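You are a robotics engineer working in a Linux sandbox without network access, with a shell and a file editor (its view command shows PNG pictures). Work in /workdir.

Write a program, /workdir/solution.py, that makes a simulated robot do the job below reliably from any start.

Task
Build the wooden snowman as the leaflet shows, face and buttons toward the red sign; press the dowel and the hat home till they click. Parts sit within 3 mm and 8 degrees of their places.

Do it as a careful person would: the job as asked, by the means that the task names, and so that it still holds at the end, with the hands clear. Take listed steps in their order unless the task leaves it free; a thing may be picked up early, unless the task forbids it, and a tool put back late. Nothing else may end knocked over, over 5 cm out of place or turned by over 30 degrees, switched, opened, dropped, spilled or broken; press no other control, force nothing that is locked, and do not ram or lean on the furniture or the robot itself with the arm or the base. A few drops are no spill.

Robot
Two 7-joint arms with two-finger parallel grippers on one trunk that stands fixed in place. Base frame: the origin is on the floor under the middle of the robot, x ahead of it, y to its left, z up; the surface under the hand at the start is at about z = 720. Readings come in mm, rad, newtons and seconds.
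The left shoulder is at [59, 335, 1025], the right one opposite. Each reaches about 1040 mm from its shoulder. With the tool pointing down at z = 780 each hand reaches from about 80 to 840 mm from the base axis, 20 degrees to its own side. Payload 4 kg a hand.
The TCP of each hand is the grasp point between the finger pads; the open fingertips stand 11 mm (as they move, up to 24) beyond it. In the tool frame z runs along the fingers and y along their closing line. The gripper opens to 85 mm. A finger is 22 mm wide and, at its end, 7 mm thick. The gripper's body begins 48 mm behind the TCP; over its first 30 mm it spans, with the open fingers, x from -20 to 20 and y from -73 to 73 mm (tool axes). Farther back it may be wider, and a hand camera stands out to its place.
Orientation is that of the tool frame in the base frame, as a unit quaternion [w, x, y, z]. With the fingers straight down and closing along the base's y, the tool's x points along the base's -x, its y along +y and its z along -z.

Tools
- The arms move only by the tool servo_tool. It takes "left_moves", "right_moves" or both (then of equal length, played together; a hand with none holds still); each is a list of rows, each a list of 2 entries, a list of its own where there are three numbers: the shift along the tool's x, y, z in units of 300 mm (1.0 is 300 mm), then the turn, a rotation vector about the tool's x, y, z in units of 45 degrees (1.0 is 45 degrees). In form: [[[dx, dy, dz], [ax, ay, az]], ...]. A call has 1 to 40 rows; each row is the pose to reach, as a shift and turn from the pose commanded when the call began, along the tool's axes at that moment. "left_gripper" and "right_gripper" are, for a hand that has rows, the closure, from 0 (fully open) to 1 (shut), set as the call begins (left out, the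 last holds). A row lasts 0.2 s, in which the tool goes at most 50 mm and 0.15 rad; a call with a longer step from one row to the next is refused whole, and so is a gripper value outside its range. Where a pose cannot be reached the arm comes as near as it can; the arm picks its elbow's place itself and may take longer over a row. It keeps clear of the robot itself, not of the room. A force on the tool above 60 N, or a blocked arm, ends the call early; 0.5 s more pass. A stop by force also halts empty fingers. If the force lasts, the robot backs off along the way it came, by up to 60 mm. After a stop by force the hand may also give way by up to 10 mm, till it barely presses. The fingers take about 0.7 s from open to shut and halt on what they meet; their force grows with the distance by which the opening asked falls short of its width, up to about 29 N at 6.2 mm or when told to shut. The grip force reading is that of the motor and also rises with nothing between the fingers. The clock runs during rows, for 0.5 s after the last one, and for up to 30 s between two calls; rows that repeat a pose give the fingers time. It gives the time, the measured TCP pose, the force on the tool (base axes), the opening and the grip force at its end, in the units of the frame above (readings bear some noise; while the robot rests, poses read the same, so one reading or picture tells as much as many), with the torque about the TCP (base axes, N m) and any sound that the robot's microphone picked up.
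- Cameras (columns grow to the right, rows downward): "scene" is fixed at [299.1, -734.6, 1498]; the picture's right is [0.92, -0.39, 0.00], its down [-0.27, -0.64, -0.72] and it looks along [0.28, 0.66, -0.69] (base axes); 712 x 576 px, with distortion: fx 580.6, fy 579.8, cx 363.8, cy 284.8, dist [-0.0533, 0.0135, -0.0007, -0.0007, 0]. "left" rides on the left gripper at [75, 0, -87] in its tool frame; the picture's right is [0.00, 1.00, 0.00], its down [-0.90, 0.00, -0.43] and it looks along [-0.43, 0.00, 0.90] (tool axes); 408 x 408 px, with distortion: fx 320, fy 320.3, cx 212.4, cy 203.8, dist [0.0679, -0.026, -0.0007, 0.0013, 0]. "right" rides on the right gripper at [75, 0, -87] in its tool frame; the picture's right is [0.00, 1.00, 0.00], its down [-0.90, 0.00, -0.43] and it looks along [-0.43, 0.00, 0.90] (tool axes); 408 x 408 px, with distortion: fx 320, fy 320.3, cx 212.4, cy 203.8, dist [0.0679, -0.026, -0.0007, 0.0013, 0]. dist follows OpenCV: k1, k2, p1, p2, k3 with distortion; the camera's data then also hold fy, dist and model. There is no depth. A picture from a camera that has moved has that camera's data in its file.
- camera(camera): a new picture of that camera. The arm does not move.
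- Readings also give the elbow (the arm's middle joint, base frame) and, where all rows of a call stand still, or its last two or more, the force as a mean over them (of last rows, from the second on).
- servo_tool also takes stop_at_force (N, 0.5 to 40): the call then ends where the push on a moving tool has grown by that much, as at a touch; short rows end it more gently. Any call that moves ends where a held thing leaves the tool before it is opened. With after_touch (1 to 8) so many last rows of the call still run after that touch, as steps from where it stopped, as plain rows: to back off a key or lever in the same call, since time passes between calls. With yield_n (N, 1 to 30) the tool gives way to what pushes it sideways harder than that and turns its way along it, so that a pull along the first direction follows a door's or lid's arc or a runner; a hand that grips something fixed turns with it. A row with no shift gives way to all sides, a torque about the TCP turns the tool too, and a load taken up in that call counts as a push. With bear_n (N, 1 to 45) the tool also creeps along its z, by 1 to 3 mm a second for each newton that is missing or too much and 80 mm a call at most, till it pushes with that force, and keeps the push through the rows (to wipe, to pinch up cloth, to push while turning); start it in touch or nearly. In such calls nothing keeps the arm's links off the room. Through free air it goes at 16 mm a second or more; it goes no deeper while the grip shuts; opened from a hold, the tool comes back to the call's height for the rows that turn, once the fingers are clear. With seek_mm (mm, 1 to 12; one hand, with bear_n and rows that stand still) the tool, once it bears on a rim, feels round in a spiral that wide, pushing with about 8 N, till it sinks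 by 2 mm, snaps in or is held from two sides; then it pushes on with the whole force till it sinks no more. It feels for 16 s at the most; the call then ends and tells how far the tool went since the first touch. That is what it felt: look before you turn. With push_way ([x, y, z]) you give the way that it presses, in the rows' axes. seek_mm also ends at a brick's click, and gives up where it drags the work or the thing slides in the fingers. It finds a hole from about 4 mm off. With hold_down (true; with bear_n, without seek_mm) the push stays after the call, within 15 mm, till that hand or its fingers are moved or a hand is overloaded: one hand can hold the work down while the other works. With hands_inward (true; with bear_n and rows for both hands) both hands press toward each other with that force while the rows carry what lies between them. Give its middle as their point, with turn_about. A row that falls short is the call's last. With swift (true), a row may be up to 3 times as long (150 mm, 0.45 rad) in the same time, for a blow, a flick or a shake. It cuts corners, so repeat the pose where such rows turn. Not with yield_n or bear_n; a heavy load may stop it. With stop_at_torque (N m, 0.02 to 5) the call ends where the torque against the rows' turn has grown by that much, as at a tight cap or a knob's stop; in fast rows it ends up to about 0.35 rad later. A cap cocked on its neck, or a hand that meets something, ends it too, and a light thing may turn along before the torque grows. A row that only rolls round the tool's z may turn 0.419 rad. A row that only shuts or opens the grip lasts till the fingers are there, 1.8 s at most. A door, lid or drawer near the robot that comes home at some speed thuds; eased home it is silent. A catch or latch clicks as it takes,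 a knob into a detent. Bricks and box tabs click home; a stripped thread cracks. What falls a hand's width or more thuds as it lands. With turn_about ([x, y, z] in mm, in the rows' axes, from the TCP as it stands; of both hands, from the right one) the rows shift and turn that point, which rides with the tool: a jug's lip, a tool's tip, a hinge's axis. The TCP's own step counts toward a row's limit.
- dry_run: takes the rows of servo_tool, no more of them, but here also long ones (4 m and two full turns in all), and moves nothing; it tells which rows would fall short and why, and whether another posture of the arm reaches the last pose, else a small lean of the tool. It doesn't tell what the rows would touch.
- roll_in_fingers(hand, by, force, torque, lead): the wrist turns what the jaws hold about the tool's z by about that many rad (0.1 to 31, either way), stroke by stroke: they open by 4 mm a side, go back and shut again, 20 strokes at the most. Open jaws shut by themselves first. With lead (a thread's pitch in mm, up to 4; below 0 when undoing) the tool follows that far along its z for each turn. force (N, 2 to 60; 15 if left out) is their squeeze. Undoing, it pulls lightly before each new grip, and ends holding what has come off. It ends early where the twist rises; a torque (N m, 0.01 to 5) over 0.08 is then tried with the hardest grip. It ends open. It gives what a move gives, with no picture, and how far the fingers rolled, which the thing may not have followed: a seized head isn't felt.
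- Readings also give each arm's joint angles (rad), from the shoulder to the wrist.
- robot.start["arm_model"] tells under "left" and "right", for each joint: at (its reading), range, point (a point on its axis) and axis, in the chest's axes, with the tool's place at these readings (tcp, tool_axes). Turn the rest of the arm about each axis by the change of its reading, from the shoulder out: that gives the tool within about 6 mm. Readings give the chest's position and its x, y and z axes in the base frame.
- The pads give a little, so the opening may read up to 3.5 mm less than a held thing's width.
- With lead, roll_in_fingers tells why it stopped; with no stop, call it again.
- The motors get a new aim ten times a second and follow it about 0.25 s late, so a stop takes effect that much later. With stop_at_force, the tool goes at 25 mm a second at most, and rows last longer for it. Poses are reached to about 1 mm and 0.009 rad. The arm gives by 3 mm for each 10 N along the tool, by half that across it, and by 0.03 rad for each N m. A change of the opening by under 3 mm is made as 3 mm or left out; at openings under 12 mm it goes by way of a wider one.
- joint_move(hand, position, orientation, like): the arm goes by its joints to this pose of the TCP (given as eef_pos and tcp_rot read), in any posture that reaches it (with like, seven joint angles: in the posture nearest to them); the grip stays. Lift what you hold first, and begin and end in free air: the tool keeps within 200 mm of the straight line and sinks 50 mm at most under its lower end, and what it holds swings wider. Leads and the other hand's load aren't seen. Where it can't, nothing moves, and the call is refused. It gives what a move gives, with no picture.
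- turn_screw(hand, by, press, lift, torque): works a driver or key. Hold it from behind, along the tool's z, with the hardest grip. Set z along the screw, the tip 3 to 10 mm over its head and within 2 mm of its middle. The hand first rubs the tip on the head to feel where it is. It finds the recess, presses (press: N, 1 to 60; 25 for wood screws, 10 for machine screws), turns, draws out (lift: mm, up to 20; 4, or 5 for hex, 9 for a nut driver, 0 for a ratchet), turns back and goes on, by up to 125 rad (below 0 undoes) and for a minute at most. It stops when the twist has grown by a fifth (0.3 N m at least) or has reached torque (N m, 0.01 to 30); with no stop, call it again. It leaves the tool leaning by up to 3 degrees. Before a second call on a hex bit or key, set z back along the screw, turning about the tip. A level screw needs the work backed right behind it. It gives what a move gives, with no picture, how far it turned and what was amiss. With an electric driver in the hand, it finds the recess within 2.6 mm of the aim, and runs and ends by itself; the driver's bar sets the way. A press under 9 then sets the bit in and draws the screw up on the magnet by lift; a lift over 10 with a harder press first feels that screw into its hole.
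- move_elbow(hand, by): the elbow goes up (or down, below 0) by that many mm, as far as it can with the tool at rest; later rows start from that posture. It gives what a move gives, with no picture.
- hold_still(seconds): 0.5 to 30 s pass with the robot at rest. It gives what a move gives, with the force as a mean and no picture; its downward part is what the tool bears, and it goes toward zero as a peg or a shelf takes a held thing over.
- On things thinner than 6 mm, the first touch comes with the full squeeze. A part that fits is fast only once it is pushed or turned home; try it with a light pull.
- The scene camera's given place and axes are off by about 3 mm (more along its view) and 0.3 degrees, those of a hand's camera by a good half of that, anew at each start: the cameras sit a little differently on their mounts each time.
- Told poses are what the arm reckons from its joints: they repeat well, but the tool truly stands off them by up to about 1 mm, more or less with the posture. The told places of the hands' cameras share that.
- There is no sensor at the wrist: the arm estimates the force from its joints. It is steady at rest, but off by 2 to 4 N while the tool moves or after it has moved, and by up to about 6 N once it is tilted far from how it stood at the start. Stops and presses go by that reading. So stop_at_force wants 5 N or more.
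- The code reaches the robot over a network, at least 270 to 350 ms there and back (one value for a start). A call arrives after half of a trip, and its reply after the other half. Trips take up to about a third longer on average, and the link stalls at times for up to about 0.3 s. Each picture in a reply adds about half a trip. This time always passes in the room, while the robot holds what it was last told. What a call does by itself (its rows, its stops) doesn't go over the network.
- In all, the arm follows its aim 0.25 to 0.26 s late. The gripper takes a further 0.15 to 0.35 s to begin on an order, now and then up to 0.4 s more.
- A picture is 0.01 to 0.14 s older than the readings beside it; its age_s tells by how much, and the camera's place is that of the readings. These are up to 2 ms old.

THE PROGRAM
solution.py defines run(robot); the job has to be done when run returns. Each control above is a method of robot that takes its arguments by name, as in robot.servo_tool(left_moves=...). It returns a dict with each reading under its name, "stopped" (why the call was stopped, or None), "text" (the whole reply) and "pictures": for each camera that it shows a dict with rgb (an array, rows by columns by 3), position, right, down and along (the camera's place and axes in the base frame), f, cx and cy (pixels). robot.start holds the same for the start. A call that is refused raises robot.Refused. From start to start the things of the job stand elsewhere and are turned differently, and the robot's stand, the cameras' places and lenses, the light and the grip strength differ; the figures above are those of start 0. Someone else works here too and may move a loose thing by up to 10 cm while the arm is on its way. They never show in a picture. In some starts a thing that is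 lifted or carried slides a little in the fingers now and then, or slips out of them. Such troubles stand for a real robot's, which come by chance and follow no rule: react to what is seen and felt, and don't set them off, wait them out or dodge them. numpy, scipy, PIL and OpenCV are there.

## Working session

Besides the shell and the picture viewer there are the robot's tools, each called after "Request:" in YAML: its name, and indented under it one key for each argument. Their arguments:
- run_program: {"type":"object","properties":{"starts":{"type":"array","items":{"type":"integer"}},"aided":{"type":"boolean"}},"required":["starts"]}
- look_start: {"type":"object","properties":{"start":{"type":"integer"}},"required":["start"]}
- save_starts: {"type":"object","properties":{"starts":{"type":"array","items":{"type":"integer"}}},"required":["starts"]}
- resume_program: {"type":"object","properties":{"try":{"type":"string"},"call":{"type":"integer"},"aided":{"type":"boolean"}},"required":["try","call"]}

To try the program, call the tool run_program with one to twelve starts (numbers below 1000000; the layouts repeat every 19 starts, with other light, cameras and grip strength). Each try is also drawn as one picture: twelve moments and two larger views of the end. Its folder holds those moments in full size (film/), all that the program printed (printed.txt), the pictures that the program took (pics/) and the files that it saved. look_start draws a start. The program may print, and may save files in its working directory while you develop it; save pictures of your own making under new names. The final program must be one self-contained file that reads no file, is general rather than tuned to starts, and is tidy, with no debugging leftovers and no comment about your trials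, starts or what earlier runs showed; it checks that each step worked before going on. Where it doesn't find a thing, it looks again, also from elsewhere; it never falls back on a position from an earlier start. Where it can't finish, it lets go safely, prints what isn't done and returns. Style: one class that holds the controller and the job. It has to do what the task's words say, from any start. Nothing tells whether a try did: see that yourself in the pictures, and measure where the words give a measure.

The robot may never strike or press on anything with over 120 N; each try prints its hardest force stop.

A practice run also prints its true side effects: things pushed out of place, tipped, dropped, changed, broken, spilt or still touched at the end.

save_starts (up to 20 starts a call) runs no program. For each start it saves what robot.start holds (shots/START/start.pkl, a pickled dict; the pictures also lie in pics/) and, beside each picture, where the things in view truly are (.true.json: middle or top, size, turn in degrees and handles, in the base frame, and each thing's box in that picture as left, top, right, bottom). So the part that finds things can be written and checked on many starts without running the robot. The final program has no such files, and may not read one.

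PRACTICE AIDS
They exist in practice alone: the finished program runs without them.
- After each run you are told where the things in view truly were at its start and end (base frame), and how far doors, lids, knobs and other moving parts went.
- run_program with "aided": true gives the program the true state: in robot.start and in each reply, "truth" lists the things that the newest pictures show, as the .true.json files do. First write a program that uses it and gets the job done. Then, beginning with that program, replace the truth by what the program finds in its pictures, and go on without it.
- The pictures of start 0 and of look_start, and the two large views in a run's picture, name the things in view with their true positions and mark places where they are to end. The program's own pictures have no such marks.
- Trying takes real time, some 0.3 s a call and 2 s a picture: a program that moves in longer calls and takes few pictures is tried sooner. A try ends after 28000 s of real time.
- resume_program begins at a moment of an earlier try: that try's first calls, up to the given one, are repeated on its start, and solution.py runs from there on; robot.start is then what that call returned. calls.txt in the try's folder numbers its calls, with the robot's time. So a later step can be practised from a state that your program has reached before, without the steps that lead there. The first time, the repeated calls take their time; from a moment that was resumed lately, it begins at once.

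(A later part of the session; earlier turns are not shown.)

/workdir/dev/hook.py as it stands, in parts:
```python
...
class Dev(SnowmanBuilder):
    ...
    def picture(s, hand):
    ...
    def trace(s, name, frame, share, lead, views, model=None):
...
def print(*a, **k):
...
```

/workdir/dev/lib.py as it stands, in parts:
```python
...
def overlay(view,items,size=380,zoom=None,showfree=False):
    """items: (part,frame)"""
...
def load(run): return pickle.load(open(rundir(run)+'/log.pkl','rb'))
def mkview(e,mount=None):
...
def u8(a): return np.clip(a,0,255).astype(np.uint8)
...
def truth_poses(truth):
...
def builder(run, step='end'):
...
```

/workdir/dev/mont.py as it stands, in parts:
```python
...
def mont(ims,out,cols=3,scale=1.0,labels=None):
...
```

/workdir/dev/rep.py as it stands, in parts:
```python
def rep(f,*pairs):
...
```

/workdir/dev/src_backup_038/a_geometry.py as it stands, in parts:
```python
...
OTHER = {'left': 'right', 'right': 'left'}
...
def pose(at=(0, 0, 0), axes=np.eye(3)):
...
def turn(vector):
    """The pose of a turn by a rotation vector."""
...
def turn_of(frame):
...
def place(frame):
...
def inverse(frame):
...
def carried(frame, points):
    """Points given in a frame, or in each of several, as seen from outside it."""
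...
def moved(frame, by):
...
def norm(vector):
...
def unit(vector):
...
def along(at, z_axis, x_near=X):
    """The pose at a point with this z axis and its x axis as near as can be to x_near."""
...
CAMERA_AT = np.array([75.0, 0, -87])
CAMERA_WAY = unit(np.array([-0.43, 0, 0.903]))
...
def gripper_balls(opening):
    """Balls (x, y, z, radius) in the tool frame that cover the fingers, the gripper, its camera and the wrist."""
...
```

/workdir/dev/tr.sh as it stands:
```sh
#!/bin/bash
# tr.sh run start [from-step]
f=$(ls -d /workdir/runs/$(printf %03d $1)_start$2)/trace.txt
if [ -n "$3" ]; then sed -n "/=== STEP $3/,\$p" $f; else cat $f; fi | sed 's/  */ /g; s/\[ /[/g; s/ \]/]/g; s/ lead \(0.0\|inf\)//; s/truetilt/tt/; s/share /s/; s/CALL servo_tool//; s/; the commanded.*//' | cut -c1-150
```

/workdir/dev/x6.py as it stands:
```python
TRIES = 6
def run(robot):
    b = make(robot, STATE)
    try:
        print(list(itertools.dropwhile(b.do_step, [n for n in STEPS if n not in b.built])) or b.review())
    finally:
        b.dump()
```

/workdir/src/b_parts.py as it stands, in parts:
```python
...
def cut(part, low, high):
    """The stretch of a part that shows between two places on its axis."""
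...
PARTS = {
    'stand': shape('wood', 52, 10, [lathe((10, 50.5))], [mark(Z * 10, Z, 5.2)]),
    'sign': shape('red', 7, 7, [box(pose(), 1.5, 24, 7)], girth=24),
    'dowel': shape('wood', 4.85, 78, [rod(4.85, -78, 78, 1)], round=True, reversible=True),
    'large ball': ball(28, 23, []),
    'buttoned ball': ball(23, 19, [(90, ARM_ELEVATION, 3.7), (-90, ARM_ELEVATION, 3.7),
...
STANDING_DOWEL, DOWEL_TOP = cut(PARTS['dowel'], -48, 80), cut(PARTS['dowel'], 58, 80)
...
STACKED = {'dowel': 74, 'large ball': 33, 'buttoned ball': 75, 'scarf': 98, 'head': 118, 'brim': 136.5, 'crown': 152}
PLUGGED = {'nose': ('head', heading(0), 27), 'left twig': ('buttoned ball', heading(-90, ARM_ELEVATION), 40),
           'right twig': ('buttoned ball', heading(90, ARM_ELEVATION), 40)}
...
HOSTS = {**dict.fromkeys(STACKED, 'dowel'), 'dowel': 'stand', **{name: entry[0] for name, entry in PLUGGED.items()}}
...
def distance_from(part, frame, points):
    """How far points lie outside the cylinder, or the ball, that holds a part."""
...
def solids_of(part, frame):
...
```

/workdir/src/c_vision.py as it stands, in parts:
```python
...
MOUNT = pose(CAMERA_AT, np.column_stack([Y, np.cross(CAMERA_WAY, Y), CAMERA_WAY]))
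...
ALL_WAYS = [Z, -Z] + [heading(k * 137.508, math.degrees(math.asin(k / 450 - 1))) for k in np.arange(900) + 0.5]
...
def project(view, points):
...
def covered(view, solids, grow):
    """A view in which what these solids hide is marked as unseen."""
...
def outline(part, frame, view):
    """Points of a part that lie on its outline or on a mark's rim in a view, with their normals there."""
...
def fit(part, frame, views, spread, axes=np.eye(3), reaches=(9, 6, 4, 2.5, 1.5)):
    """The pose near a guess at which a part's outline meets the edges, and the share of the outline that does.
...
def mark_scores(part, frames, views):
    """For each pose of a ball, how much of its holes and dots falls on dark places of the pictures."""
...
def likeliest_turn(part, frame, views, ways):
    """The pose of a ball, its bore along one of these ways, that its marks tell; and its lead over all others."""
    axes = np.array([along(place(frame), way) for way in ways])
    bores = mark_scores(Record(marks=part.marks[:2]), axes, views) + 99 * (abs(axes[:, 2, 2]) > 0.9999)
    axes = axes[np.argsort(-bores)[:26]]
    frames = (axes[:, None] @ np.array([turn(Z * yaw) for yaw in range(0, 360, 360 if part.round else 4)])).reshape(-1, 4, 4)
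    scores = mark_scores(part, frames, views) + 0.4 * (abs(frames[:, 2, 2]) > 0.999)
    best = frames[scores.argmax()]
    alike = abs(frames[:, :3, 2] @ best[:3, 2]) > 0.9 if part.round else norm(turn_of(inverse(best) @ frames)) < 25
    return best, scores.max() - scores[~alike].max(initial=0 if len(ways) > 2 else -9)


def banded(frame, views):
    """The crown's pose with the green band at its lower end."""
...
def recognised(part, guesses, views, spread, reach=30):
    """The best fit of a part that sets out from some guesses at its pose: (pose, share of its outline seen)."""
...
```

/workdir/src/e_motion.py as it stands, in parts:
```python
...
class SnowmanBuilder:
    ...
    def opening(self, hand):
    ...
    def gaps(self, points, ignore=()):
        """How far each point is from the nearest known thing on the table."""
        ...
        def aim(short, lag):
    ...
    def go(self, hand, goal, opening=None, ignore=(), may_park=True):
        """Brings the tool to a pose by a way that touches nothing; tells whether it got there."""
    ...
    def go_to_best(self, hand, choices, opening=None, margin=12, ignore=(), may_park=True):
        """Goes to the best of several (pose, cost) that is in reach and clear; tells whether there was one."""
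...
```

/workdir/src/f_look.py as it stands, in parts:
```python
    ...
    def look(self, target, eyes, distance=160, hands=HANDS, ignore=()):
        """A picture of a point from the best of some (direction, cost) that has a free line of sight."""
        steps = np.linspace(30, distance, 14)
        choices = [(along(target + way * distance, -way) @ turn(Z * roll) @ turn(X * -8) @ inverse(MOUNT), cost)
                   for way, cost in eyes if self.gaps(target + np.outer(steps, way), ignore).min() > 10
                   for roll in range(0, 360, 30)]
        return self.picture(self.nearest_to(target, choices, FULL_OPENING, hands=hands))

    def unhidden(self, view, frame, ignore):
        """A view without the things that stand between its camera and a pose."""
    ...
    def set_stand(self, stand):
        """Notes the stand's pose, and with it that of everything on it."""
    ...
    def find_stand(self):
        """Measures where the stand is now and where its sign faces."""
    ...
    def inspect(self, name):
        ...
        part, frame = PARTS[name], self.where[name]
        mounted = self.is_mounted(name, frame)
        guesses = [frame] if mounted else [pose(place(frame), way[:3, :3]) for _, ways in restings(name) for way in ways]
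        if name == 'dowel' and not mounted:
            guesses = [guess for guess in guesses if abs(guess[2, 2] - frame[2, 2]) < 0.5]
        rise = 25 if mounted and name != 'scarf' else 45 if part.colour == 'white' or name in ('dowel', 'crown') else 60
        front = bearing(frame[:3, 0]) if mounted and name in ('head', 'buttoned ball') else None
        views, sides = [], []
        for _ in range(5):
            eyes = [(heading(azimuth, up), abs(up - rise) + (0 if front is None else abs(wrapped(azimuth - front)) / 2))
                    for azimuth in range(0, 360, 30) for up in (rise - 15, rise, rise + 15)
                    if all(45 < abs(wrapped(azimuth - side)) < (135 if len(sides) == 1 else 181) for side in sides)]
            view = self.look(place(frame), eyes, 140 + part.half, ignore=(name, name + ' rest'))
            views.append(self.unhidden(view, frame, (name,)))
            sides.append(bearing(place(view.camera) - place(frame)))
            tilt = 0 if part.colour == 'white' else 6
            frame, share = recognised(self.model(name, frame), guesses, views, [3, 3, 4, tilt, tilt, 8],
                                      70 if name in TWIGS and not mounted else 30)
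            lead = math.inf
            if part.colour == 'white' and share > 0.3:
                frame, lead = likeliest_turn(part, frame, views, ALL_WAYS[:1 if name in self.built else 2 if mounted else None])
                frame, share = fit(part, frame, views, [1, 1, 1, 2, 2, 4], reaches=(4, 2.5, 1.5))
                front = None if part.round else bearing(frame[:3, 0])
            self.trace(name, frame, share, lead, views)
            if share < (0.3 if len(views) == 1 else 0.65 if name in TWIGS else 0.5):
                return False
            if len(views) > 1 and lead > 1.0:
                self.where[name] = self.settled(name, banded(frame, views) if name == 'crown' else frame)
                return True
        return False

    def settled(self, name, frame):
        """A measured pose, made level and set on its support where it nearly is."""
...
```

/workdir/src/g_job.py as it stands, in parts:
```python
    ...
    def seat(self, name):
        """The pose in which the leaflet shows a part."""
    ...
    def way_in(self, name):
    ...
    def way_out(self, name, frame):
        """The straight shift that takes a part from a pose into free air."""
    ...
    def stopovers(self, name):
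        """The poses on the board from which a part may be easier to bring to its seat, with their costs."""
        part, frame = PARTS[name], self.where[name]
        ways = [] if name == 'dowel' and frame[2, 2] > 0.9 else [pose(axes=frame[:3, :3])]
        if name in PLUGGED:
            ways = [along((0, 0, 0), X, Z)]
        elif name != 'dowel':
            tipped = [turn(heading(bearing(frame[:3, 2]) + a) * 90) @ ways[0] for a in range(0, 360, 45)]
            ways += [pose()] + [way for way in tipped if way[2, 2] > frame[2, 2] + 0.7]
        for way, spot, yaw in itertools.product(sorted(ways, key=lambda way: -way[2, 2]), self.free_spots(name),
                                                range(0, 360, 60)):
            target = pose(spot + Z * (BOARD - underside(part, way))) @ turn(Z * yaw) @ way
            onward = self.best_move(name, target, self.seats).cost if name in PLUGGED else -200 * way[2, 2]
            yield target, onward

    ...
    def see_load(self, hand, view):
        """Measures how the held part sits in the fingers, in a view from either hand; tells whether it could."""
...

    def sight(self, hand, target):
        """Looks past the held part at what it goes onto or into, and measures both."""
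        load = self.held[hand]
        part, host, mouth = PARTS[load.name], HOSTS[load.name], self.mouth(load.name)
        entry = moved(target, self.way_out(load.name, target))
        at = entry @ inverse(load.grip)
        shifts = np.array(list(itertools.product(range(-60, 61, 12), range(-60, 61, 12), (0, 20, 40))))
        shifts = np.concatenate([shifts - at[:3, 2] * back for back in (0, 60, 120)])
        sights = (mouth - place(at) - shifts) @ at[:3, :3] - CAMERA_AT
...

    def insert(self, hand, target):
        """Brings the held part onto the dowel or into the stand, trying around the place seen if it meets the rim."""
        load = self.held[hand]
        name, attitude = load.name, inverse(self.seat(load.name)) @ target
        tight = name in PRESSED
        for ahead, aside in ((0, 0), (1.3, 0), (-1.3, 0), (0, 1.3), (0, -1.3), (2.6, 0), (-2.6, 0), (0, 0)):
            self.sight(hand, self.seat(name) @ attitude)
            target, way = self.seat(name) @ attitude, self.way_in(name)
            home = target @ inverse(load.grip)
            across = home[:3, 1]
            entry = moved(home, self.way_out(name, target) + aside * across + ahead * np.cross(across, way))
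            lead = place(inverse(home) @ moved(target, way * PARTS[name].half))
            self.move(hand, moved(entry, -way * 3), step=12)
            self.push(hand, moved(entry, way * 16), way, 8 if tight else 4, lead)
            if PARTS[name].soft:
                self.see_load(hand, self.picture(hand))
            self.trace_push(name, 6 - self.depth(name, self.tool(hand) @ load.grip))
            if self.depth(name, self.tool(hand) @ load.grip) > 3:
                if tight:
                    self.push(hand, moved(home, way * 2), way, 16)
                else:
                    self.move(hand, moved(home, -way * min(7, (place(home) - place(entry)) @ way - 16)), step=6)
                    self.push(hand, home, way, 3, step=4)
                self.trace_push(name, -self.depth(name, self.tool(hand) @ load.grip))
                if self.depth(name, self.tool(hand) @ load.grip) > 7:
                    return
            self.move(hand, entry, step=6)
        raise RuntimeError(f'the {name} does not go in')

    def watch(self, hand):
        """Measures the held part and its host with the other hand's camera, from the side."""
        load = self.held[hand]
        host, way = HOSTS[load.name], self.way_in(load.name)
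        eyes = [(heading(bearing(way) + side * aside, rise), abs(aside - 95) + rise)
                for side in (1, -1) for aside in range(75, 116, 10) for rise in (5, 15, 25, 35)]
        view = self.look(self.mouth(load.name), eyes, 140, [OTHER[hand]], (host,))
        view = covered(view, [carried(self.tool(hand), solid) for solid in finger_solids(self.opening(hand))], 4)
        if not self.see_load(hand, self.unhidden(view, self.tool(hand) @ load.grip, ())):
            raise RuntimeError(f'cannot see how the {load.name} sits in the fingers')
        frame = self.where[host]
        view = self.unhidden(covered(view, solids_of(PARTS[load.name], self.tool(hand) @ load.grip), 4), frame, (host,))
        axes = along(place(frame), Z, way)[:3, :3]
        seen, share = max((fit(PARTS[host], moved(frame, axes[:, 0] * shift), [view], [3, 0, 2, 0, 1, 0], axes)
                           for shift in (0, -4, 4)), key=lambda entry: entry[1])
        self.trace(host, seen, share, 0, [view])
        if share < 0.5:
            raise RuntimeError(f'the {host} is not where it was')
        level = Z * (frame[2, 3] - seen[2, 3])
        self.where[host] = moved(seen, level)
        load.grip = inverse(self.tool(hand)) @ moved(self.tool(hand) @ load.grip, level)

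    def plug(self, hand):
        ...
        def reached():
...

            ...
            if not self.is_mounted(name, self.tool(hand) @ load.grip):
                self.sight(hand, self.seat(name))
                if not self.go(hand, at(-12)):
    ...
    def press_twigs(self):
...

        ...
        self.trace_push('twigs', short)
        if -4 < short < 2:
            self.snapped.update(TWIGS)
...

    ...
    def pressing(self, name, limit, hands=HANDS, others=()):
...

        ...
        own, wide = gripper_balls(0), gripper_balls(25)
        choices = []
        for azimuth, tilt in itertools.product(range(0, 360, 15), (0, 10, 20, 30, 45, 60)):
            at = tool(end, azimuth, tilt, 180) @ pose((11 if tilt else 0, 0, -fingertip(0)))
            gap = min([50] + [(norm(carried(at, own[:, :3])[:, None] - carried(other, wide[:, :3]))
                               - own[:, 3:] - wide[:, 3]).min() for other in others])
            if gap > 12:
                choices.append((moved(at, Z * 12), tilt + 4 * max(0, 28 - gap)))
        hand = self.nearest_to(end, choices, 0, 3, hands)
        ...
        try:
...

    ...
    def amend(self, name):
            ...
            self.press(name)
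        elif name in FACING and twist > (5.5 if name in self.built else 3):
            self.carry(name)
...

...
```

```bash
cd /workdir && dev/tr.sh 39 20 nose | head -32 | cut -c1-130; echo; dev/tr.sh 39 22 scarf | head -24 | cut -c1-130; for s in 19 20 22 24 27 34; do dev/tr.sh 39 $s | grep "pushed" | awk '{printf "%s:%s ", substr($4,1,2), $(NF-2)}'; echo; done
```

```text
[302 625s] === STEP nose
[304 629s] inspect nose l 1 [536. 205.2 742.6] az -141.7 tilt 90.2 s0.92 err [1. 0.2 0.6] yaw -0.1 tt 0
[306 634s] inspect nose l 2 [536.1 205.2 742.5] az -51.1 tilt 89.8 s0.96 err [1.1 0.2 0.5] yaw -0.2 tt 0
[306 634s] PLAN nose right cost 69 pick az -0 tilt 45 camaz 180 put az -0 tilt 45 camaz 180 [500. 80. 731.] yaw 0 grip [12.1 0. 17
[311 652s] take nose r 1 [535.8 204.6 742.] az -0.3 tilt 90.0 s1.00 err [0.8 -0.4 -0.] yaw -0.3 tt 0
[318 663s] see_load nose r 1 [499.7 79.8 756.3] az 42.5 tilt 89.8 s1.00 err [0.7 -0.2 0.3] yaw -0.0 tt 0
[328 684s] inspect nose l 1 [499.2 80.1 730.5] az 171.7 tilt 91.7 s0.98 err [0.2 0.1 -0.5] yaw -0.1 tt 0
[330 687s] inspect nose l 2 [500.1 80.4 731.7] az 145.2 tilt 90.6 s0.96 err [1.1 0.4 0.7] yaw -0.4 tt 0
[330 687s] PLAN nose right cost 32 pick az -0 tilt 5 camaz 180 put az 85 tilt 60 camaz 176 [570. -66. 854.] yaw -90 grip [-8.8 0. 
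[333 698s] take nose r 1 [500.4 80.8 731.5] az 179.7 tilt 90.0 s0.96 err [1.4 0.8 0.5] yaw -0.3 tt 0
[342 721s] see_load nose r 1 [596. -101.5 874.1] az 54.1 tilt 89.9 s1.00 err [1. -0.5 0.1] yaw -0.4 tt 63
[342 721s] sight stand r 1 [595.5 -66.7 736.] az 179.9 tilt 0.0 s1.00 err [-0.5 -0.7 -0.] yaw -1.1 tt 0
[342 721s] sight head r 1 [596.6 -65.8 854.] az 179.8 tilt 0.6 s0.89 err [0.6 -0.8 -0.] yaw -0.2 tt 0
[345 728s] see_load nose l 1 [544.2 -66.4 854.4] az -76.9 tilt 89.9 s0.91 err [0.2 -1.4 0.4] yaw -0.0 tt 64
[345 728s] watch head l 1 [596.4 -65.8 855.4] az 179.8 tilt 0.6 s0.49 err [0.4 -0.8 1.4] yaw -0.2 tt 0
[345 728s] >> nose: the head is not where it was
[350 749s] see_load nose r 1 [500.4 80. 755.8] az 89.8 tilt 90.0 s0.71 err [-0.6 -0. -0.2] yaw -0.2 tt 3
[362 768s] inspect nose l 1 [500.8 82. 732.1] az -178.1 tilt 93.4 s0.98 err [0.8 1. 0.1] yaw 0.4 tt 9
[365 776s] inspect nose l 2 [500.7 81.8 731.2] az 177.0 tilt 90.8 s0.97 err [0.7 0.8 -0.8] yaw -0.4 tt 9
[365 776s] PLAN nose right cost 57 pick az -0 tilt 5 camaz 180 put az 84 tilt 61 camaz 176 [570. -65. 854.] yaw -90 grip [-8.8 0. 
[368 786s] take nose r 1 [501.3 81.6 731.5] az 179.7 tilt 90.0 s0.96 err [1.3 0.6 -0.5] yaw -0.3 tt 9
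[377 809s] see_load nose r 1 [584.4 -112.5 874.3] az -47.6 tilt 89.4 s1.00 err [1.4 -0.5 0.3] yaw -0.1 tt 54
[377 809s] sight stand r 1 [595.7 -66.9 736.] az -179.9 tilt 0.0 s1.00 err [-0.3 -0.9 -0.] yaw -0.9 tt 0
[377 809s] sight head r 1 [597.1 -66.1 854.] az 179.5 tilt 1.1 s0.89 err [1.1 -1.1 -0.] yaw -0.5 tt 0
[380 818s] see_load nose l 1 [545.5 -65.2 854.] az -98.3 tilt 90.1 s0.88 err [0.5 -0.2 0.] yaw -1.3 tt 55
[380 818s] watch head l 1 [596.4 -66.1 855.] az 179.5 tilt 1.2 s0.51 err [0.4 -1.1 1.] yaw -0.5 tt 0
[389 834s] pushed crown short 2.0 clicks 2
[395 841s] pushed nose short -6.3 clicks 2
[399 846s] pushed nose short -13.1 clicks 2
[406 860s] inspect nose r 1 [571.1 -62.9 853.2] az -16.9 tilt 86.7 s1.00 err [2.1 1.1 -0.8] yaw 1.6 tt 44
[410 874s] inspect nose r 2 [570.3 -64.8 854.2] az -21.3 tilt 87.5 s0.98 err [1.3 -0.8 0.2] yaw 0.2 tt 44
[415 891s] pushed nose short 65.5 clicks 2

[166 346s] === STEP scarf
[168 350s] inspect scarf l 1 [646.1 131.4 729.8] az -124.4 tilt 1.2 s0.96 err [-0.9 -5.6 -0.2] yaw -0.4 tt 0
[171 359s] inspect scarf l 2 [646.2 131.4 730.] az -123.8 tilt 0.8 s0.92 err [-0.8 -5.6 0.] yaw 0.2 tt 0
[171 359s] PLAN scarf right cost 44 pick az 61 tilt 15 camaz 61 put az 5 tilt 15 camaz 5 [646. -115. 834.] yaw -180 grip [-5. -0. 
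[174 369s] take scarf r 1 [646.7 131.7 729.9] az -124.0 tilt 0.0 s0.95 err [-0.3 -5.3 -0.1] yaw -0.0 tt 0
[181 382s] see_load scarf r 1 [621.2 -128.2 922.8] az -180.0 tilt 0.8 s0.78 err [-4.8 -3.2 -0.2] yaw 0.0 tt 0
[181 382s] sight stand r 1 [646.3 -115.4 736.] az -179.5 tilt 0.0 s1.00 err [0.3 -0.4 0.] yaw 0.5 tt 0
[181 382s] sight dowel r 1 [651.5 -116.1 810.] az 0.5 tilt 0.3 s0.00 err [5.5 -1.1 -0.] yaw 61.5 tt 0
[181 382s] >> scarf: the dowel is not where it was
[183 386s] see_load scarf r 1 [539.9 -240.1 754.9] az -124.5 tilt 0.8 s0.82 err [-0.1 -6.1 -0.1] yaw 0.5 tt 0
[194 403s] inspect scarf r 1 [539.9 -239.3 729.2] az -126.0 tilt 1.5 s0.95 err [-0.1 -5.3 -0.8] yaw -1.0 tt 0
[196 406s] inspect scarf r 2 [540. -239.4 729.2] az -124.8 tilt 2.0 s0.89 err [0. -5.4 -0.8] yaw 0.2 tt 0
[196 406s] PLAN scarf right cost 28 pick az 118 tilt 0 camaz 120 put az 65 tilt 0 camaz 65 [645. -115. 834.] yaw -180 grip [0. -0.
[198 411s] take scarf r 1 [540. -239.4 729.9] az -124.9 tilt 0.0 s0.91 err [0. -5.4 -0.1] yaw 0.1 tt 0
[205 423s] see_load scarf r 1 [633. -140.1 902.2] az -179.7 tilt 0.4 s0.84 err [-5. -3.1 0.2] yaw 0.3 tt 0
[205 423s] sight stand r 1 [646. -115.3 736.] az -179.9 tilt 0.0 s1.00 err [0. -0.3 0.] yaw 0.1 tt 0
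[205 423s] sight dowel r 1 [646.7 -114.1 810.] az 0.1 tilt 0.3 s0.88 err [0.7 0.9 0.] yaw 61.1 tt 0
[213 433s]  stopped in row 2 (right hand): the held thing left the tool
[216 436s] see_load scarf r 1 [646.9 -114.3 886.7] az -179.1 tilt 1.6 s0.85 err [-4.1 -3.3 0.7] yaw -0.1 tt 3
[216 436s] pushed scarf short 0.7 clicks 1
[219 442s] pushed scarf short -57.5 clicks 1
[225 454s] inspect scarf r 1 [645.9 -115.6 834.] az -179.8 tilt 2.0 s0.94 err [-4.1 -2.6 0.] yaw -0.8 tt 0
[227 459s] inspect scarf r 2 [646.2 -115.6 833.7] az -179.0 tilt 0.7 s0.96 err [-3.8 -2.6 -0.3] yaw 0.0 tt 0
[227 459s] === DONE scarf
do:-0.4 do:-8.2 do:2.0 la:-0.5 la:-141.7 bu:-0.4 bu:-95.8 sc:0.5 sc:-56.2 he:4.7 he:-0.4 he:-50.4 br:-1.0 br:-18.0 cr:0.3 cr:-12.5 cr:1.2 no:-7.1 no:-13.1 no:65.5 cr:1.8 le:-6.5 le:-15.7 cr:1.4 ri:-6.3 ri:-15.6 tw:-1.8 
do:-0.2 do:-8.6 do:1.6 la:-1.2 la:-141.6 bu:-0.5 bu:-95.7 sc:-0.3 sc:-58.4 he:-0.4 he:-50.5 br:-1.3 br:-18.0 cr:-0.5 cr:-12.3 cr:2.0 no:-6.3 no:-13.1 no:65.5 cr:1.7 le:-7.7 le:-14.6 cr:1.7 ri:-6.5 ri:-15.5 tw:-1.6 
do:1.3 do:-8.2 do:2.2 la:-0.8 la:-141.9 bu:0.1 bu:-96.0 sc:0.7 sc:-57.5 
do:1.5 do:-7.6 do:3.3 la:-0.5 la:-141.6 bu:-0.7 bu:-96.5 sc:1.0 sc:-57.1 he:-0.2 he:-50.1 br:-0.3 br:-17.9 cr:0.2 cr:-11.7 cr:1.5 no:-6.8 no:-13.5 no:65.6 cr:1.6 le:-6.6 le:-15.6 cr:1.2 ri:-6.5 ri:-15.7 tw:-1.7 
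do:-0.7 do:-7.2 do:2.8 la:-0.2 la:-141.8 bu:-0.5 bu:-95.6 sc:-0.8 sc:-58.9 he:-0.4 he:-50.0 br:-0.9 br:-17.8 cr:0.1 cr:-12.2 cr:0.5 no:-3.8 no:-4.4 no:-6.6 no:-13.9 no:65.6 cr:1.7 le:-6.4 le:-15.6 cr:0.7 ri:-6.6 ri:-14.2 tw:-1.1 
do:1.3 do:-7.2 do:1.4 la:0.2 la:-142.0 bu:-0.6 bu:-96.2 sc:-0.6 sc:-58.5 
```

```bash
cd /workdir && cat > dev/pick.py <<'E'
# pick.py run:start,n [run:start,n ...] : overlays of the logged fits at these calls; 'f' suffix = full picture
exec(open('/workdir/dev/lib.py').read())
ims=[];lab=[];C={}
for a in sys.argv[1:]:
    r,n=a.split(','); full=n.endswith('f'); n=int(n.rstrip('f'))
    if r not in C: C[r]=load(r)
    e=min(C[r],key=lambda e:abs(e['n']-n)); v=mkview(e)
    fits=[(Record(**f[3]) if f[3] else PARTS[f[0]],f[1]) for f in e["fits"] if f[0]!="stand" or len(e["fits"])==1]
    if fits and not full: ims.append(overlay(v,fits,400))
    else:
        im=cv2.resize(u8(v.image),(400,400),interpolation=cv2.INTER_AREA)
        for p,T in fits:
            for u in project(v,carried(T,outline(p,T,v)[0]))*400/408: cv2.circle(im,tuple(int(x) for x in (u*16).round()),8,(0,255,0),-1,cv2.LINE_AA,4)
        ims.append(im)
    lab.append(f"{r} {e['n']} {e['hand'][0]} {e['tag']} "+' '.join(f'{f[0][:4]}{f[2]:.2f}' for f in e['fits']))
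mont(ims,'/workdir/v/a.png',min(4,len(ims)),1,lab)
E
python dev/pick.py 39:20,345 39:20,380 39:22,181f 39:22,205f && echo ok
```

```text
ok
```

View /workdir/v/a.png

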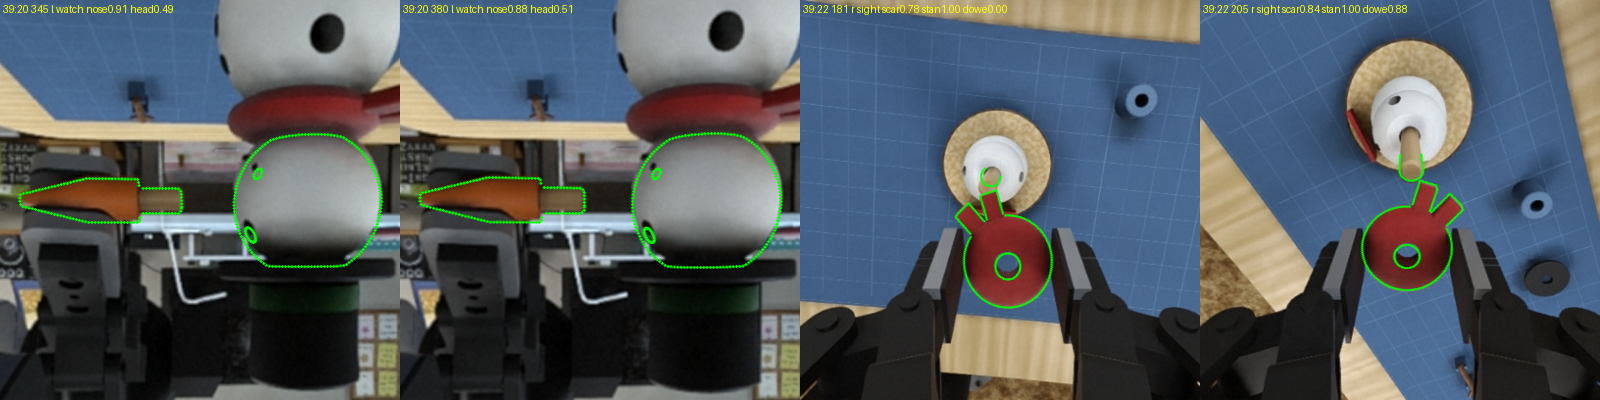

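```bash
cd /workdir && cat > dev/t_watch.py <<'E'
exec(open('/workdir/dev/lib.py').read())
for r in ['37:2','39:19','39:20','39:24','39:27']:
    b=builder(r)
    for e in load(r):
        if e['tag']!='watch': continue
        b.where=e['where']; b.built=set(e['built']); hand=OTHER[e['hand']]; ld=e['held'][hand]; name=ld['name']; host=HOSTS[name]
        lf=e['fits'][0][1]; frame=b.where[host]; way=b.way_in(name)
        T=truth_poses(e['truth'])
        view=b.unhidden(covered(mkview(e),solids_of(PARTS[name],lf),4),frame,(host,))
        axes=along(place(frame),Z,way)[:3,:3]; out=[]
        for m in (PARTS[host],cut(PARTS[host],2-PARTS[host].half,PARTS[host].half-2),cut(PARTS[host],2-PARTS[host].half,PARTS[host].half-6)):
            seen,share=max((fit(m,moved(frame,axes[:,0]*s),[view],[3,0,2,0,1,0],axes) for s in (0,-4,4)),key=lambda t:t[1])
            out.append(f"{(place(seen)-place(frame))@axes[:,0]:5.1f} z{seen[2,3]-frame[2,3]:5.1f} s{share:.2f}")
        tz=[t['centre'][2] for t in e['truth'] if TRUE_N(name) in t['name'] and norm(np.array(t['centre'])-place(lf))<15] if (TRUE_N:=lambda n:'nose' if n=='nose' else 'twig') else 0
        print(r,e['n'],name[:5],' | '.join(out),'load z err',round(lf[2,3]-tz[0],1) if tz else None)
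E
python dev/t_watch.py
```

```text
37:2 44 nose  -0.7 z  0.2 s0.82 |  -0.7 z  0.2 s0.87 |  -0.7 z  0.3 s0.83 load z err 0.3
37:2 92 left   -1.3 z  0.1 s0.91 |  -1.3 z  0.1 s0.91 |  -1.3 z  0.1 s0.91 load z err 0.1
37:2 145 right  -0.8 z -1.9 s0.88 |  -0.8 z -1.9 s0.88 |  -0.8 z -1.9 s0.88 load z err -0.9
39:19 481 nose  -0.6 z -0.1 s0.81 |  -0.5 z -0.1 s0.88 |  -0.5 z -0.0 s0.90 load z err 0.5
39:19 542 left    0.3 z  0.1 s0.94 |   0.3 z  0.1 s0.94 |   0.2 z  0.1 s0.94 load z err 1.2
39:19 622 right  -0.6 z  0.5 s0.95 |  -0.6 z  0.5 s0.97 |  -0.6 z  0.5 s0.98 load z err 1.3
39:20 345 nose  -0.3 z  1.4 s0.49 |  -0.5 z -0.4 s0.85 |  -0.5 z -0.4 s0.86 load z err 0.4
39:20 380 nose  -0.8 z  1.0 s0.51 |  -0.9 z -0.7 s0.86 |  -0.9 z -0.8 s0.90 load z err 0.0
39:20 439 left    0.3 z -0.6 s0.95 |   0.3 z -0.7 s0.95 |   0.3 z -0.6 s0.95 load z err -0.3
39:20 492 right  -0.1 z -0.5 s0.86 |  -0.1 z -0.5 s0.86 |  -0.1 z -0.5 s0.86 load z err -0.3
39:24 361 nose  -0.7 z  0.5 s0.55 |  -0.9 z -0.1 s0.89 |  -0.9 z -0.0 s0.84 load z err -0.5
39:24 424 left   -0.3 z  0.2 s0.88 |  -0.3 z  0.2 s0.89 |  -0.3 z  0.2 s0.88 load z err 0.5
39:24 477 right  -1.2 z -0.2 s0.89 |  -1.2 z -0.2 s0.90 |  -1.2 z -0.2 s0.90 load z err 0.1
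39:27 340 nose  -1.7 z  0.1 s0.84 |  -1.7 z  0.1 s0.86 |  -1.7 z  0.1 s0.87 load z err 1.0
39:27 419 left    0.1 z  1.2 s0.91 |   0.1 z  1.2 s0.92 |   0.1 z  1.2 s0.92 load z err 1.8
39:27 471 right  -0.2 z -1.3 s0.91 |  -0.2 z -1.4 s0.96 |  -0.2 z -1.4 s0.96 load z err 0.1
```

```bash
cd /workdir && python - <<'E'
exec(open('dev/rep.py').read())
rep('f_look.py',
("""        steps = np.linspace(30, distance, 14)
        choices = [(along(target + way * distance, -way) @ turn(Z * roll) @ turn(X * -8) @ inverse(MOUNT), cost)
                   for way, cost in eyes if self.gaps(target + np.outer(steps, way), ignore).min() > 10
                   for roll in range(0, 360, 30)]
""","""        choices = []
        for way, cost in eyes:
            gap = self.gaps(target + np.outer(np.linspace(30, distance, 14), way), ignore).min()
            eye = along(target + way * distance, -way)
            choices += [(eye @ turn(Z * roll) @ turn(X * -8) @ inverse(MOUNT), cost + 15 * max(0, 12 - gap))
                        for roll in range(0, 360, 30) if gap > 0]
"""),
("""                frame, lead = likeliest_turn(part, frame, views, ALL_WAYS[:1 if name in self.built else 2 if mounted else None])
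""","""                ways = ALL_WAYS[:1 if name in self.built else 2 if mounted else None]
                frame, lead = likeliest_turn(part, pose(place(frame), self.where[name][:3, :3]), views, ways)
"""),
("""        for _ in range(5):
            eyes""","""        while True:
            eyes"""),
("""            if len(views) > 1 and lead > 1.0:
                self.where[name] = self.settled(name, banded(frame, views) if name == 'crown' else frame)
                return True
        return False
""","""            if len(views) > 1 and lead > 1.0 or len(views) > 3:
                break
        self.where[name] = self.settled(name, banded(frame, views) if name == 'crown' else frame)
        self.where.update({plug: self.seat(plug) for plug in PLUGGED if plug in self.built and HOSTS[plug] == name})
        return True
"""))
rep('c_vision.py',
('''    """The pose of a ball, its bore along one of these ways, that its marks tell; and its lead over all others."""
''','''    """The pose of a ball, its bore along one of these ways, that its marks tell; and its lead over all others.

    Where they tell nothing, it is the one most like the given pose."""
'''),
("""    scores = mark_scores(part, frames, views) + 0.4 * (abs(frames[:, 2, 2]) > 0.999)
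""","""    scores = mark_scores(part, frames, views) + 0.4 * (abs(frames[:, 2, 2]) > 0.999)
    scores -= norm(turn_of(inverse(frame) @ frames)) / 600
"""))
s=open('src/g_job.py').read()
i=s.index("    def sight(self, hand, target):"); j=s.index("    def insert(self, hand, target):")
s=s[:i]+'''    def hover(self, hand, target, elsewhere):
        """Brings the held part near its target, to where the hand's camera sees past it to the mouth."""
        load = self.held[hand]
        part, mouth = PARTS[load.name], self.mouth(load.name)
        at = moved(target, self.way_out(load.name, target)) @ inverse(load.grip)
        shifts = np.array(list(itertools.product(range(-60, 61, 12), range(-60, 61, 12), (0, 20, 40))))
        shifts = np.concatenate([shifts - at[:3, 2] * back for back in (0, 60, 120)])
        sights = (mouth - place(at) - shifts) @ at[:3, :3] - CAMERA_AT
        between = CAMERA_AT + sights[:, None] * np.linspace(0.3, 1, 24)[:, None]
        balls = gripper_balls(self.opening(hand))
        if load.name == 'scarf':
            balls = np.vstack([balls, [[*tail.mean(0), 10] for tail in solids_of(part, load.grip)[1:]]])
        gap = np.minimum(distance_from(part, load.grip, between),
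                         (norm(between[..., None, :] - balls[:, :3]) - balls[:, 3]).min(-1) - 2)
        if load.name in PLUGGED:
            gap = np.minimum(gap, 6 + self.gaps(carried(at, between) + shifts[:, None], (HOSTS[load.name],)))
        off_centre = np.degrees(np.arccos(unit(sights) @ CAMERA_WAY))
        usable = (gap.min(-1) > 9) & (off_centre < 26)
        if elsewhere:
            usable &= norm(place(at) + shifts - place(self.aim[hand])) > 30
        costs = np.where(usable, norm(shifts) + off_centre, np.inf)
        choices = [(moved(at, shifts[i]), costs[i]) for i in np.argsort(costs)[:120] if usable[i]]
        if not self.go_to_best(hand, choices, margin=5):
            raise RuntimeError(f'there is no free way to the snowman with the {load.name}')

    def see_host(self, host, view):
        """Measures the stand and a part on it in a view; tells whether that part was about where it had been."""
        for name in dict.fromkeys(('stand', host)):
            frame, model = self.where[name], DOWEL_TOP if name == 'dowel' else PARTS[name]
            top = frame @ pose(Z * model.half)
            spread = [2, 2, 0.3, 1, 1, 3] if model.colour == 'white' else [2, 2, 0.3, 0, 0, 0]
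            seen, share = recognised(model, [frame], [self.unhidden(view, top, (name,))], spread, 12)
            self.trace(name, seen, share, 0, [view], model)
            if share < 0.5 and name == host:
                return False
            if name == 'dowel':
                foot = place(self.seat(name) @ pose(-Z * model.half))
                way = unit(place(seen @ pose(Z * model.half)) - foot)
                self.where[name] = along(foot + way * model.half, way)
            elif name == host and name != 'stand':
                self.where[name] = seen
            elif share > 0.7:
                self.set_stand(seen)
        return True

    def sight(self, hand, attitude=pose()):
        """Measures the held part and what it goes onto or into; if need be from elsewhere, or after a search."""
        load = self.held[hand]
        for attempt in range(3):
            if attempt == 2:
                self.go(hand, moved(load.taken_at, Z * 120))
                self.find_stand()
            self.hover(hand, self.seat(load.name) @ attitude, attempt == 1)
            view = self.picture(hand)
            if not self.see_load(hand, view) and load.name in STACKED:
                raise RuntimeError(f'cannot see how the {load.name} sits in the fingers')
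            if self.see_host(HOSTS[load.name], covered(view, solids_of(PARTS[load.name], view.tool @ load.grip), 4)):
                return
        raise RuntimeError(f'cannot see the {HOSTS[load.name]}')

'''+s[j:]
open('src/g_job.py','w').write(s)
rep('g_job.py',
("self.sight(hand, self.seat(name) @ attitude)","self.sight(hand, attitude)"),
("self.sight(hand, self.seat(name))","self.sight(hand)"),
("""        frame = self.where[host]
        view = self.unhidden(covered(""","""        frame, sides = self.where[host], cut(PARTS[host], 2 - PARTS[host].half, PARTS[host].half - 2)
        view = self.unhidden(covered("""),
("max((fit(PARTS[host], moved(","max((fit(sides, moved("),
("self.trace(host, seen, share, 0, [view])","self.trace(host, seen, share, 0, [view], sides)"),
("else -200 * way[2, 2]\n","else -200 * way[2, 2] - 60 * way[2, 0]\n"),
("if -4 < short < 2:","if -4.5 < short < 0.8:"),
("twist > (5.5 if name in self.built else 3)","twist > (2 if name in self.built else 3)"))
E
python dev/state.py 39:22 head; python dev/state.py 39:34 head; dev/build.sh dev/_state.py dev/x6.py
```

```text
/workdir/runs/039_start22 call 227
/workdir/runs/039_start34 call 199
1878 solution.py
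```

Request:
resume_program:
  try: "039_start34"
  call: 199
  aided: true

```text
start 34: the program ran to its end; ended at 1278 s after 413 calls; force stops 0; side effects: none; picture: runs/040_start34/film.png
truly, at the start (base frame, mm): large ball middle [647.0, 185.0, 749.0], turned -19.0 degrees; buttoned ball middle [566.0, -180.0, 745.0], turned -157.0 degrees; felt scarf middle [420.0, 322.0, 728.0], turned -43.0 degrees; snowman head middle [365.0, 238.0, 736.0], turned 7.0 degrees; hat brim middle [655.0, -235.0, 737.0], turned -90.0 degrees; carrot nose middle [535.0, 255.0, 742.0], turned 180.0 degrees; twig arm middle [515.0, 347.0, 742.0], turned 90.0 degrees; twig arm middle [525.0, -347.0, 742.0], turned -90.0 degrees; long dowel middle [665.0, -135.0, 804.0], turned 180.0 degrees; hat crown middle [664.0, -398.0, 739.0], turned -166.0 degrees; log stand middle [595.0, -15.0, 743.0], turned -90.0 degrees; snowman project board middle [575.0, -15.0, 738.0], turned -90.0 degrees; snowman leaflet middle [862.0, -54.0, 853.0], turned -84.0 degrees
truly, at the end (base frame, mm): large ball middle [595.0, -15.0, 769.0], turned 41.0 degrees; buttoned ball middle [595.0, -15.0, 811.0], turned -90.0 degrees; felt scarf middle [600.0, -13.0, 834.0], turned -92.0 degrees; snowman head middle [595.0, -15.0, 854.0], turned -89.0 degrees; hat brim middle [595.0, -15.0, 872.0], turned -1.0 degrees; carrot nose middle [568.0, -15.0, 854.0], turned -179.0 degrees; twig arm middle [595.0, 21.0, 828.0], turned 90.0 degrees; twig arm middle [595.0, -52.0, 828.0], turned -90.0 degrees; hat crown middle [595.0, -15.0, 888.0], turned -77.0 degrees; log stand middle [595.0, -15.0, 743.0], turned -90.0 degrees; snowman project board middle [575.0, -15.0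, 738.0], turned -90.0 degrees; snowman leaflet middle [862.0, -54.0, 853.0], turned -84.0 degrees
[]
```

```bash
cd /workdir && dev/tr.sh 40 34 | head -24 | cut -c1-135; echo ...; dev/tr.sh 40 34 | tail -34 | cut -c1-135
```

```text
[0 407s] === STEP head
[2 410s] inspect head l 1 [365.2 238.1 736.5] az 98.0 tilt 177.9 s0.93 lead 0.4 err [0.2 0.1 0.5] yaw -179.0 tt 180
[5 420s] inspect head l 2 [364.6 237.9 735.4] az 96.7 tilt 177.7 s0.91 lead 2.1 err [-0.4 -0.1 -0.6] yaw 179.7 tt 180
[5 420s] PLAN head left cost -31 pick az -98 tilt 45 camaz 82 put az -146 tilt 45 camaz -158 [500. 120. 745.] yaw -62 grip [0. -0. 12.9
[7 432s] take head l 1 [364.8 238.4 736.] az 96.7 tilt 180.0 s0.79 err [-0.2 0.4 -0.] yaw 179.7 tt 180
[15 449s] see_load head l 1 [500.1 120.1 769.] az -73.5 tilt 91.8 s0.91 err [0.1 0.1 0.] yaw -101.5 tt 90
[23 462s] inspect head l 1 [498.9 118.3 745.] az -94.4 tilt 97.2 s1.00 lead 1.8 err [-0.1 0.3 1.] yaw -123.4 tt 95
[25 466s] inspect head l 2 [498.9 118.2 744.9] az -92.7 tilt 96.9 s0.95 lead 4.4 err [-0.1 0.2 0.9] yaw -121.7 tt 95
[25 466s] PLAN head left cost 41 pick az 23 tilt 37 camaz -150 put az 15 tilt 60 camaz 15 [594. -16. 854.] yaw 180 grip [0. -0. 11.4]
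[27 470s] take head l 1 [499.1 118.2 744.9] az -92.6 tilt 96.9 s0.87 err [0.1 0.2 0.9] yaw -121.6 tt 95
[36 491s] see_load head l 1 [618.1 -14.9 934.3] az -179.5 tilt 1.9 s0.91 err [0.1 0.1 0.3] yaw 0.5 tt 2
[36 491s] see_host stand l 1 [595.1 -15.6 736.] az 179.9 tilt 0.0 s1.00 err [0.1 0.4 0.] yaw -0.1 tt 0
[36 491s] see_host dowel l 1 [595.7 -16.9 810.] az 0.1 tilt 0.4 s1.00 err [-0.3 -0.9 0.] yaw 90.1 tt 0
[45 503s] pushed head short -0.8 clicks 1
[48 508s] pushed head short -49.7 clicks 1
[55 525s] inspect head r 1 [594.7 -15.8 854.3] az -179.9 tilt 0.5 s0.90 lead 4.8 err [-0.3 0.2 0.3] yaw 0.1 tt 0
[57 530s] inspect head r 2 [594.5 -15.8 854.3] az -179.7 tilt 0.8 s0.92 lead 6.6 err [-0.5 0.2 0.3] yaw 0.3 tt 0
[57 530s] === DONE head
[57 530s] === STEP brim
[59 535s] inspect brim r 1 [654.5 -235.1 737.6] az -0.2 tilt 0.7 s0.86 err [-0.5 -0.1 0.6] yaw 179.8 tt 0
[61 538s] inspect brim r 2 [654.3 -235.3 737.1] az 0.1 tilt 0.4 s0.86 err [-0.7 -0.3 0.1] yaw -179.9 tt 0
[61 538s] PLAN brim right cost 14 pick az 6 tilt 0 camaz 30 put az 120 tilt 0 camaz 120 [594. -16. 872.] yaw 90 grip [-0. -0. 11.2]
[63 544s] take brim r 1 [654.2 -235.9 737.5] az 0.1 tilt 0.0 s0.88 err [-0.8 -0.9 0.5] yaw -179.9 tt 0
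[70 557s] see_load brim r 1 [594.9 -40.6 920.] az 89.9 tilt 0.4 s0.80 err [-0.1 -0.6 0.] yaw 179.9 tt 0
...
[346 1107s] === DONE right twig
[348 1110s] === STEP buttoned ball
[350 1112s] inspect buttoned ball r 1 [594.9 -14.7 810.9] az 176.1 tilt 0.4 s0.84 lead 2.3 err [-0.1 0.3 -0.1] yaw 0.1 tt 0
[353 1123s] inspect buttoned ball r 2 [594.2 -14.6 811.5] az 176.3 tilt 0.3 s0.85 lead 3.2 err [-0.8 0.4 0.5] yaw 0.3 tt 0
[353 1123s] PLAN buttoned ball left cost 54 pick az -109 tilt 90 camaz -172 put az -105 tilt 90 camaz -54 [595. -15. 811.] yaw -180 gri
[356 1134s] take buttoned ball l 1 [595.2 -15.4 811.] az 176.3 tilt 0.0 s0.86 err [0.2 -0.4 -0.] yaw 0.3 tt 0
[366 1154s] inspect buttoned ball r 1 [593.7 -15.5 811.5] az 179.9 tilt 0.1 s0.91 lead 2.4 err [-1.3 -0.5 0.5] yaw -0.1 tt 0
[368 1158s] inspect buttoned ball r 2 [594.5 -15.4 811.1] az -179.9 tilt 0.4 s0.92 lead 2.7 err [-0.5 -0.4 0.1] yaw 0.1 tt 0
[368 1158s] === DONE buttoned ball
[368 1158s] === STEP head
[370 1162s] inspect head r 1 [594.1 -14.9 854.3] az 179.7 tilt 0.5 s0.81 lead 2.1 err [-0.9 0.1 0.3] yaw -0.3 tt 0
[374 1174s] inspect head r 2 [593.4 -14.8 854.3] az 178.1 tilt 1.2 s0.81 lead 3.3 err [-1.6 0.2 0.3] yaw -1.9 tt 0
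[374 1174s] PLAN head left cost 68 pick az -2 tilt 75 camaz 178 put az 0 tilt 75 camaz -180 [595. -15. 854.] yaw -180 grip [0. 0. 11.1]
[379 1192s] take head l 1 [593.4 -14.5 854.1] az 178.8 tilt 0.0 s0.78 err [-1.6 0.5 0.1] yaw -1.2 tt 0
[390 1216s] inspect head r 1 [595. -15.2 854.1] az 179.6 tilt 0.6 s0.87 lead 0.9 err [-0. -0.2 0.1] yaw -1.4 tt 0
[393 1227s] inspect head r 2 [594.9 -14.6 853.2] az -179.7 tilt 0.5 s0.73 lead 2.9 err [-0.1 0.4 -0.8] yaw -0.7 tt 0
[393 1227s] === DONE head
[393 1227s] === STEP crown
[395 1232s] inspect crown r 1 [595.2 -13.5 888.] az 93.5 tilt 0.2 s0.96 err [0.2 1.5 -0.] yaw -99.5 tt 0
[398 1240s] inspect crown r 2 [594.4 -14.8 888.7] az 91.5 tilt 2.3 s0.91 err [-0.6 0.2 0.7] yaw -101.5 tt 0
[398 1240s] === DONE crown
[398 1240s] === STEP nose
[400 1245s] inspect nose r 1 [567.7 -14.1 853.3] az 3.4 tilt 88.6 s0.98 err [-0.3 0.9 -0.7] yaw -0.7 tt 60
[402 1249s] inspect nose r 2 [567.8 -14. 853.2] az 16.3 tilt 87.9 s0.91 err [-0.2 1. -0.8] yaw 1.0 tt 60
[402 1249s] === DONE nose
[402 1249s] === STEP left twig
[404 1253s] inspect left twig l 1 [595.6 22.5 826.9] az -90.2 tilt 62.9 s0.94 err [0.6 1.5 -1.1] yaw 1.4 tt 25
[409 1268s] inspect left twig l 2 [594.1 21.8 827.7] az -90.6 tilt 65.6 s0.95 err [-0.9 0.8 -0.3] yaw -1.8 tt 25
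[409 1268s] === DONE left twig
[409 1268s] === STEP right twig
[411 1272s] inspect right twig r 1 [595.2 -53.6 827.] az 89.9 tilt 62.8 s0.78 err [0.2 -1.6 -1.] yaw -0.8 tt 25
[413 1278s] inspect right twig r 2 [595.4 -52.7 828.3] az 89.6 tilt 66.3 s0.94 err [0.4 -0.7 0.3] yaw -1.2 tt 25
[413 1278s] === DONE right twig
[413 1278s] >> []
```

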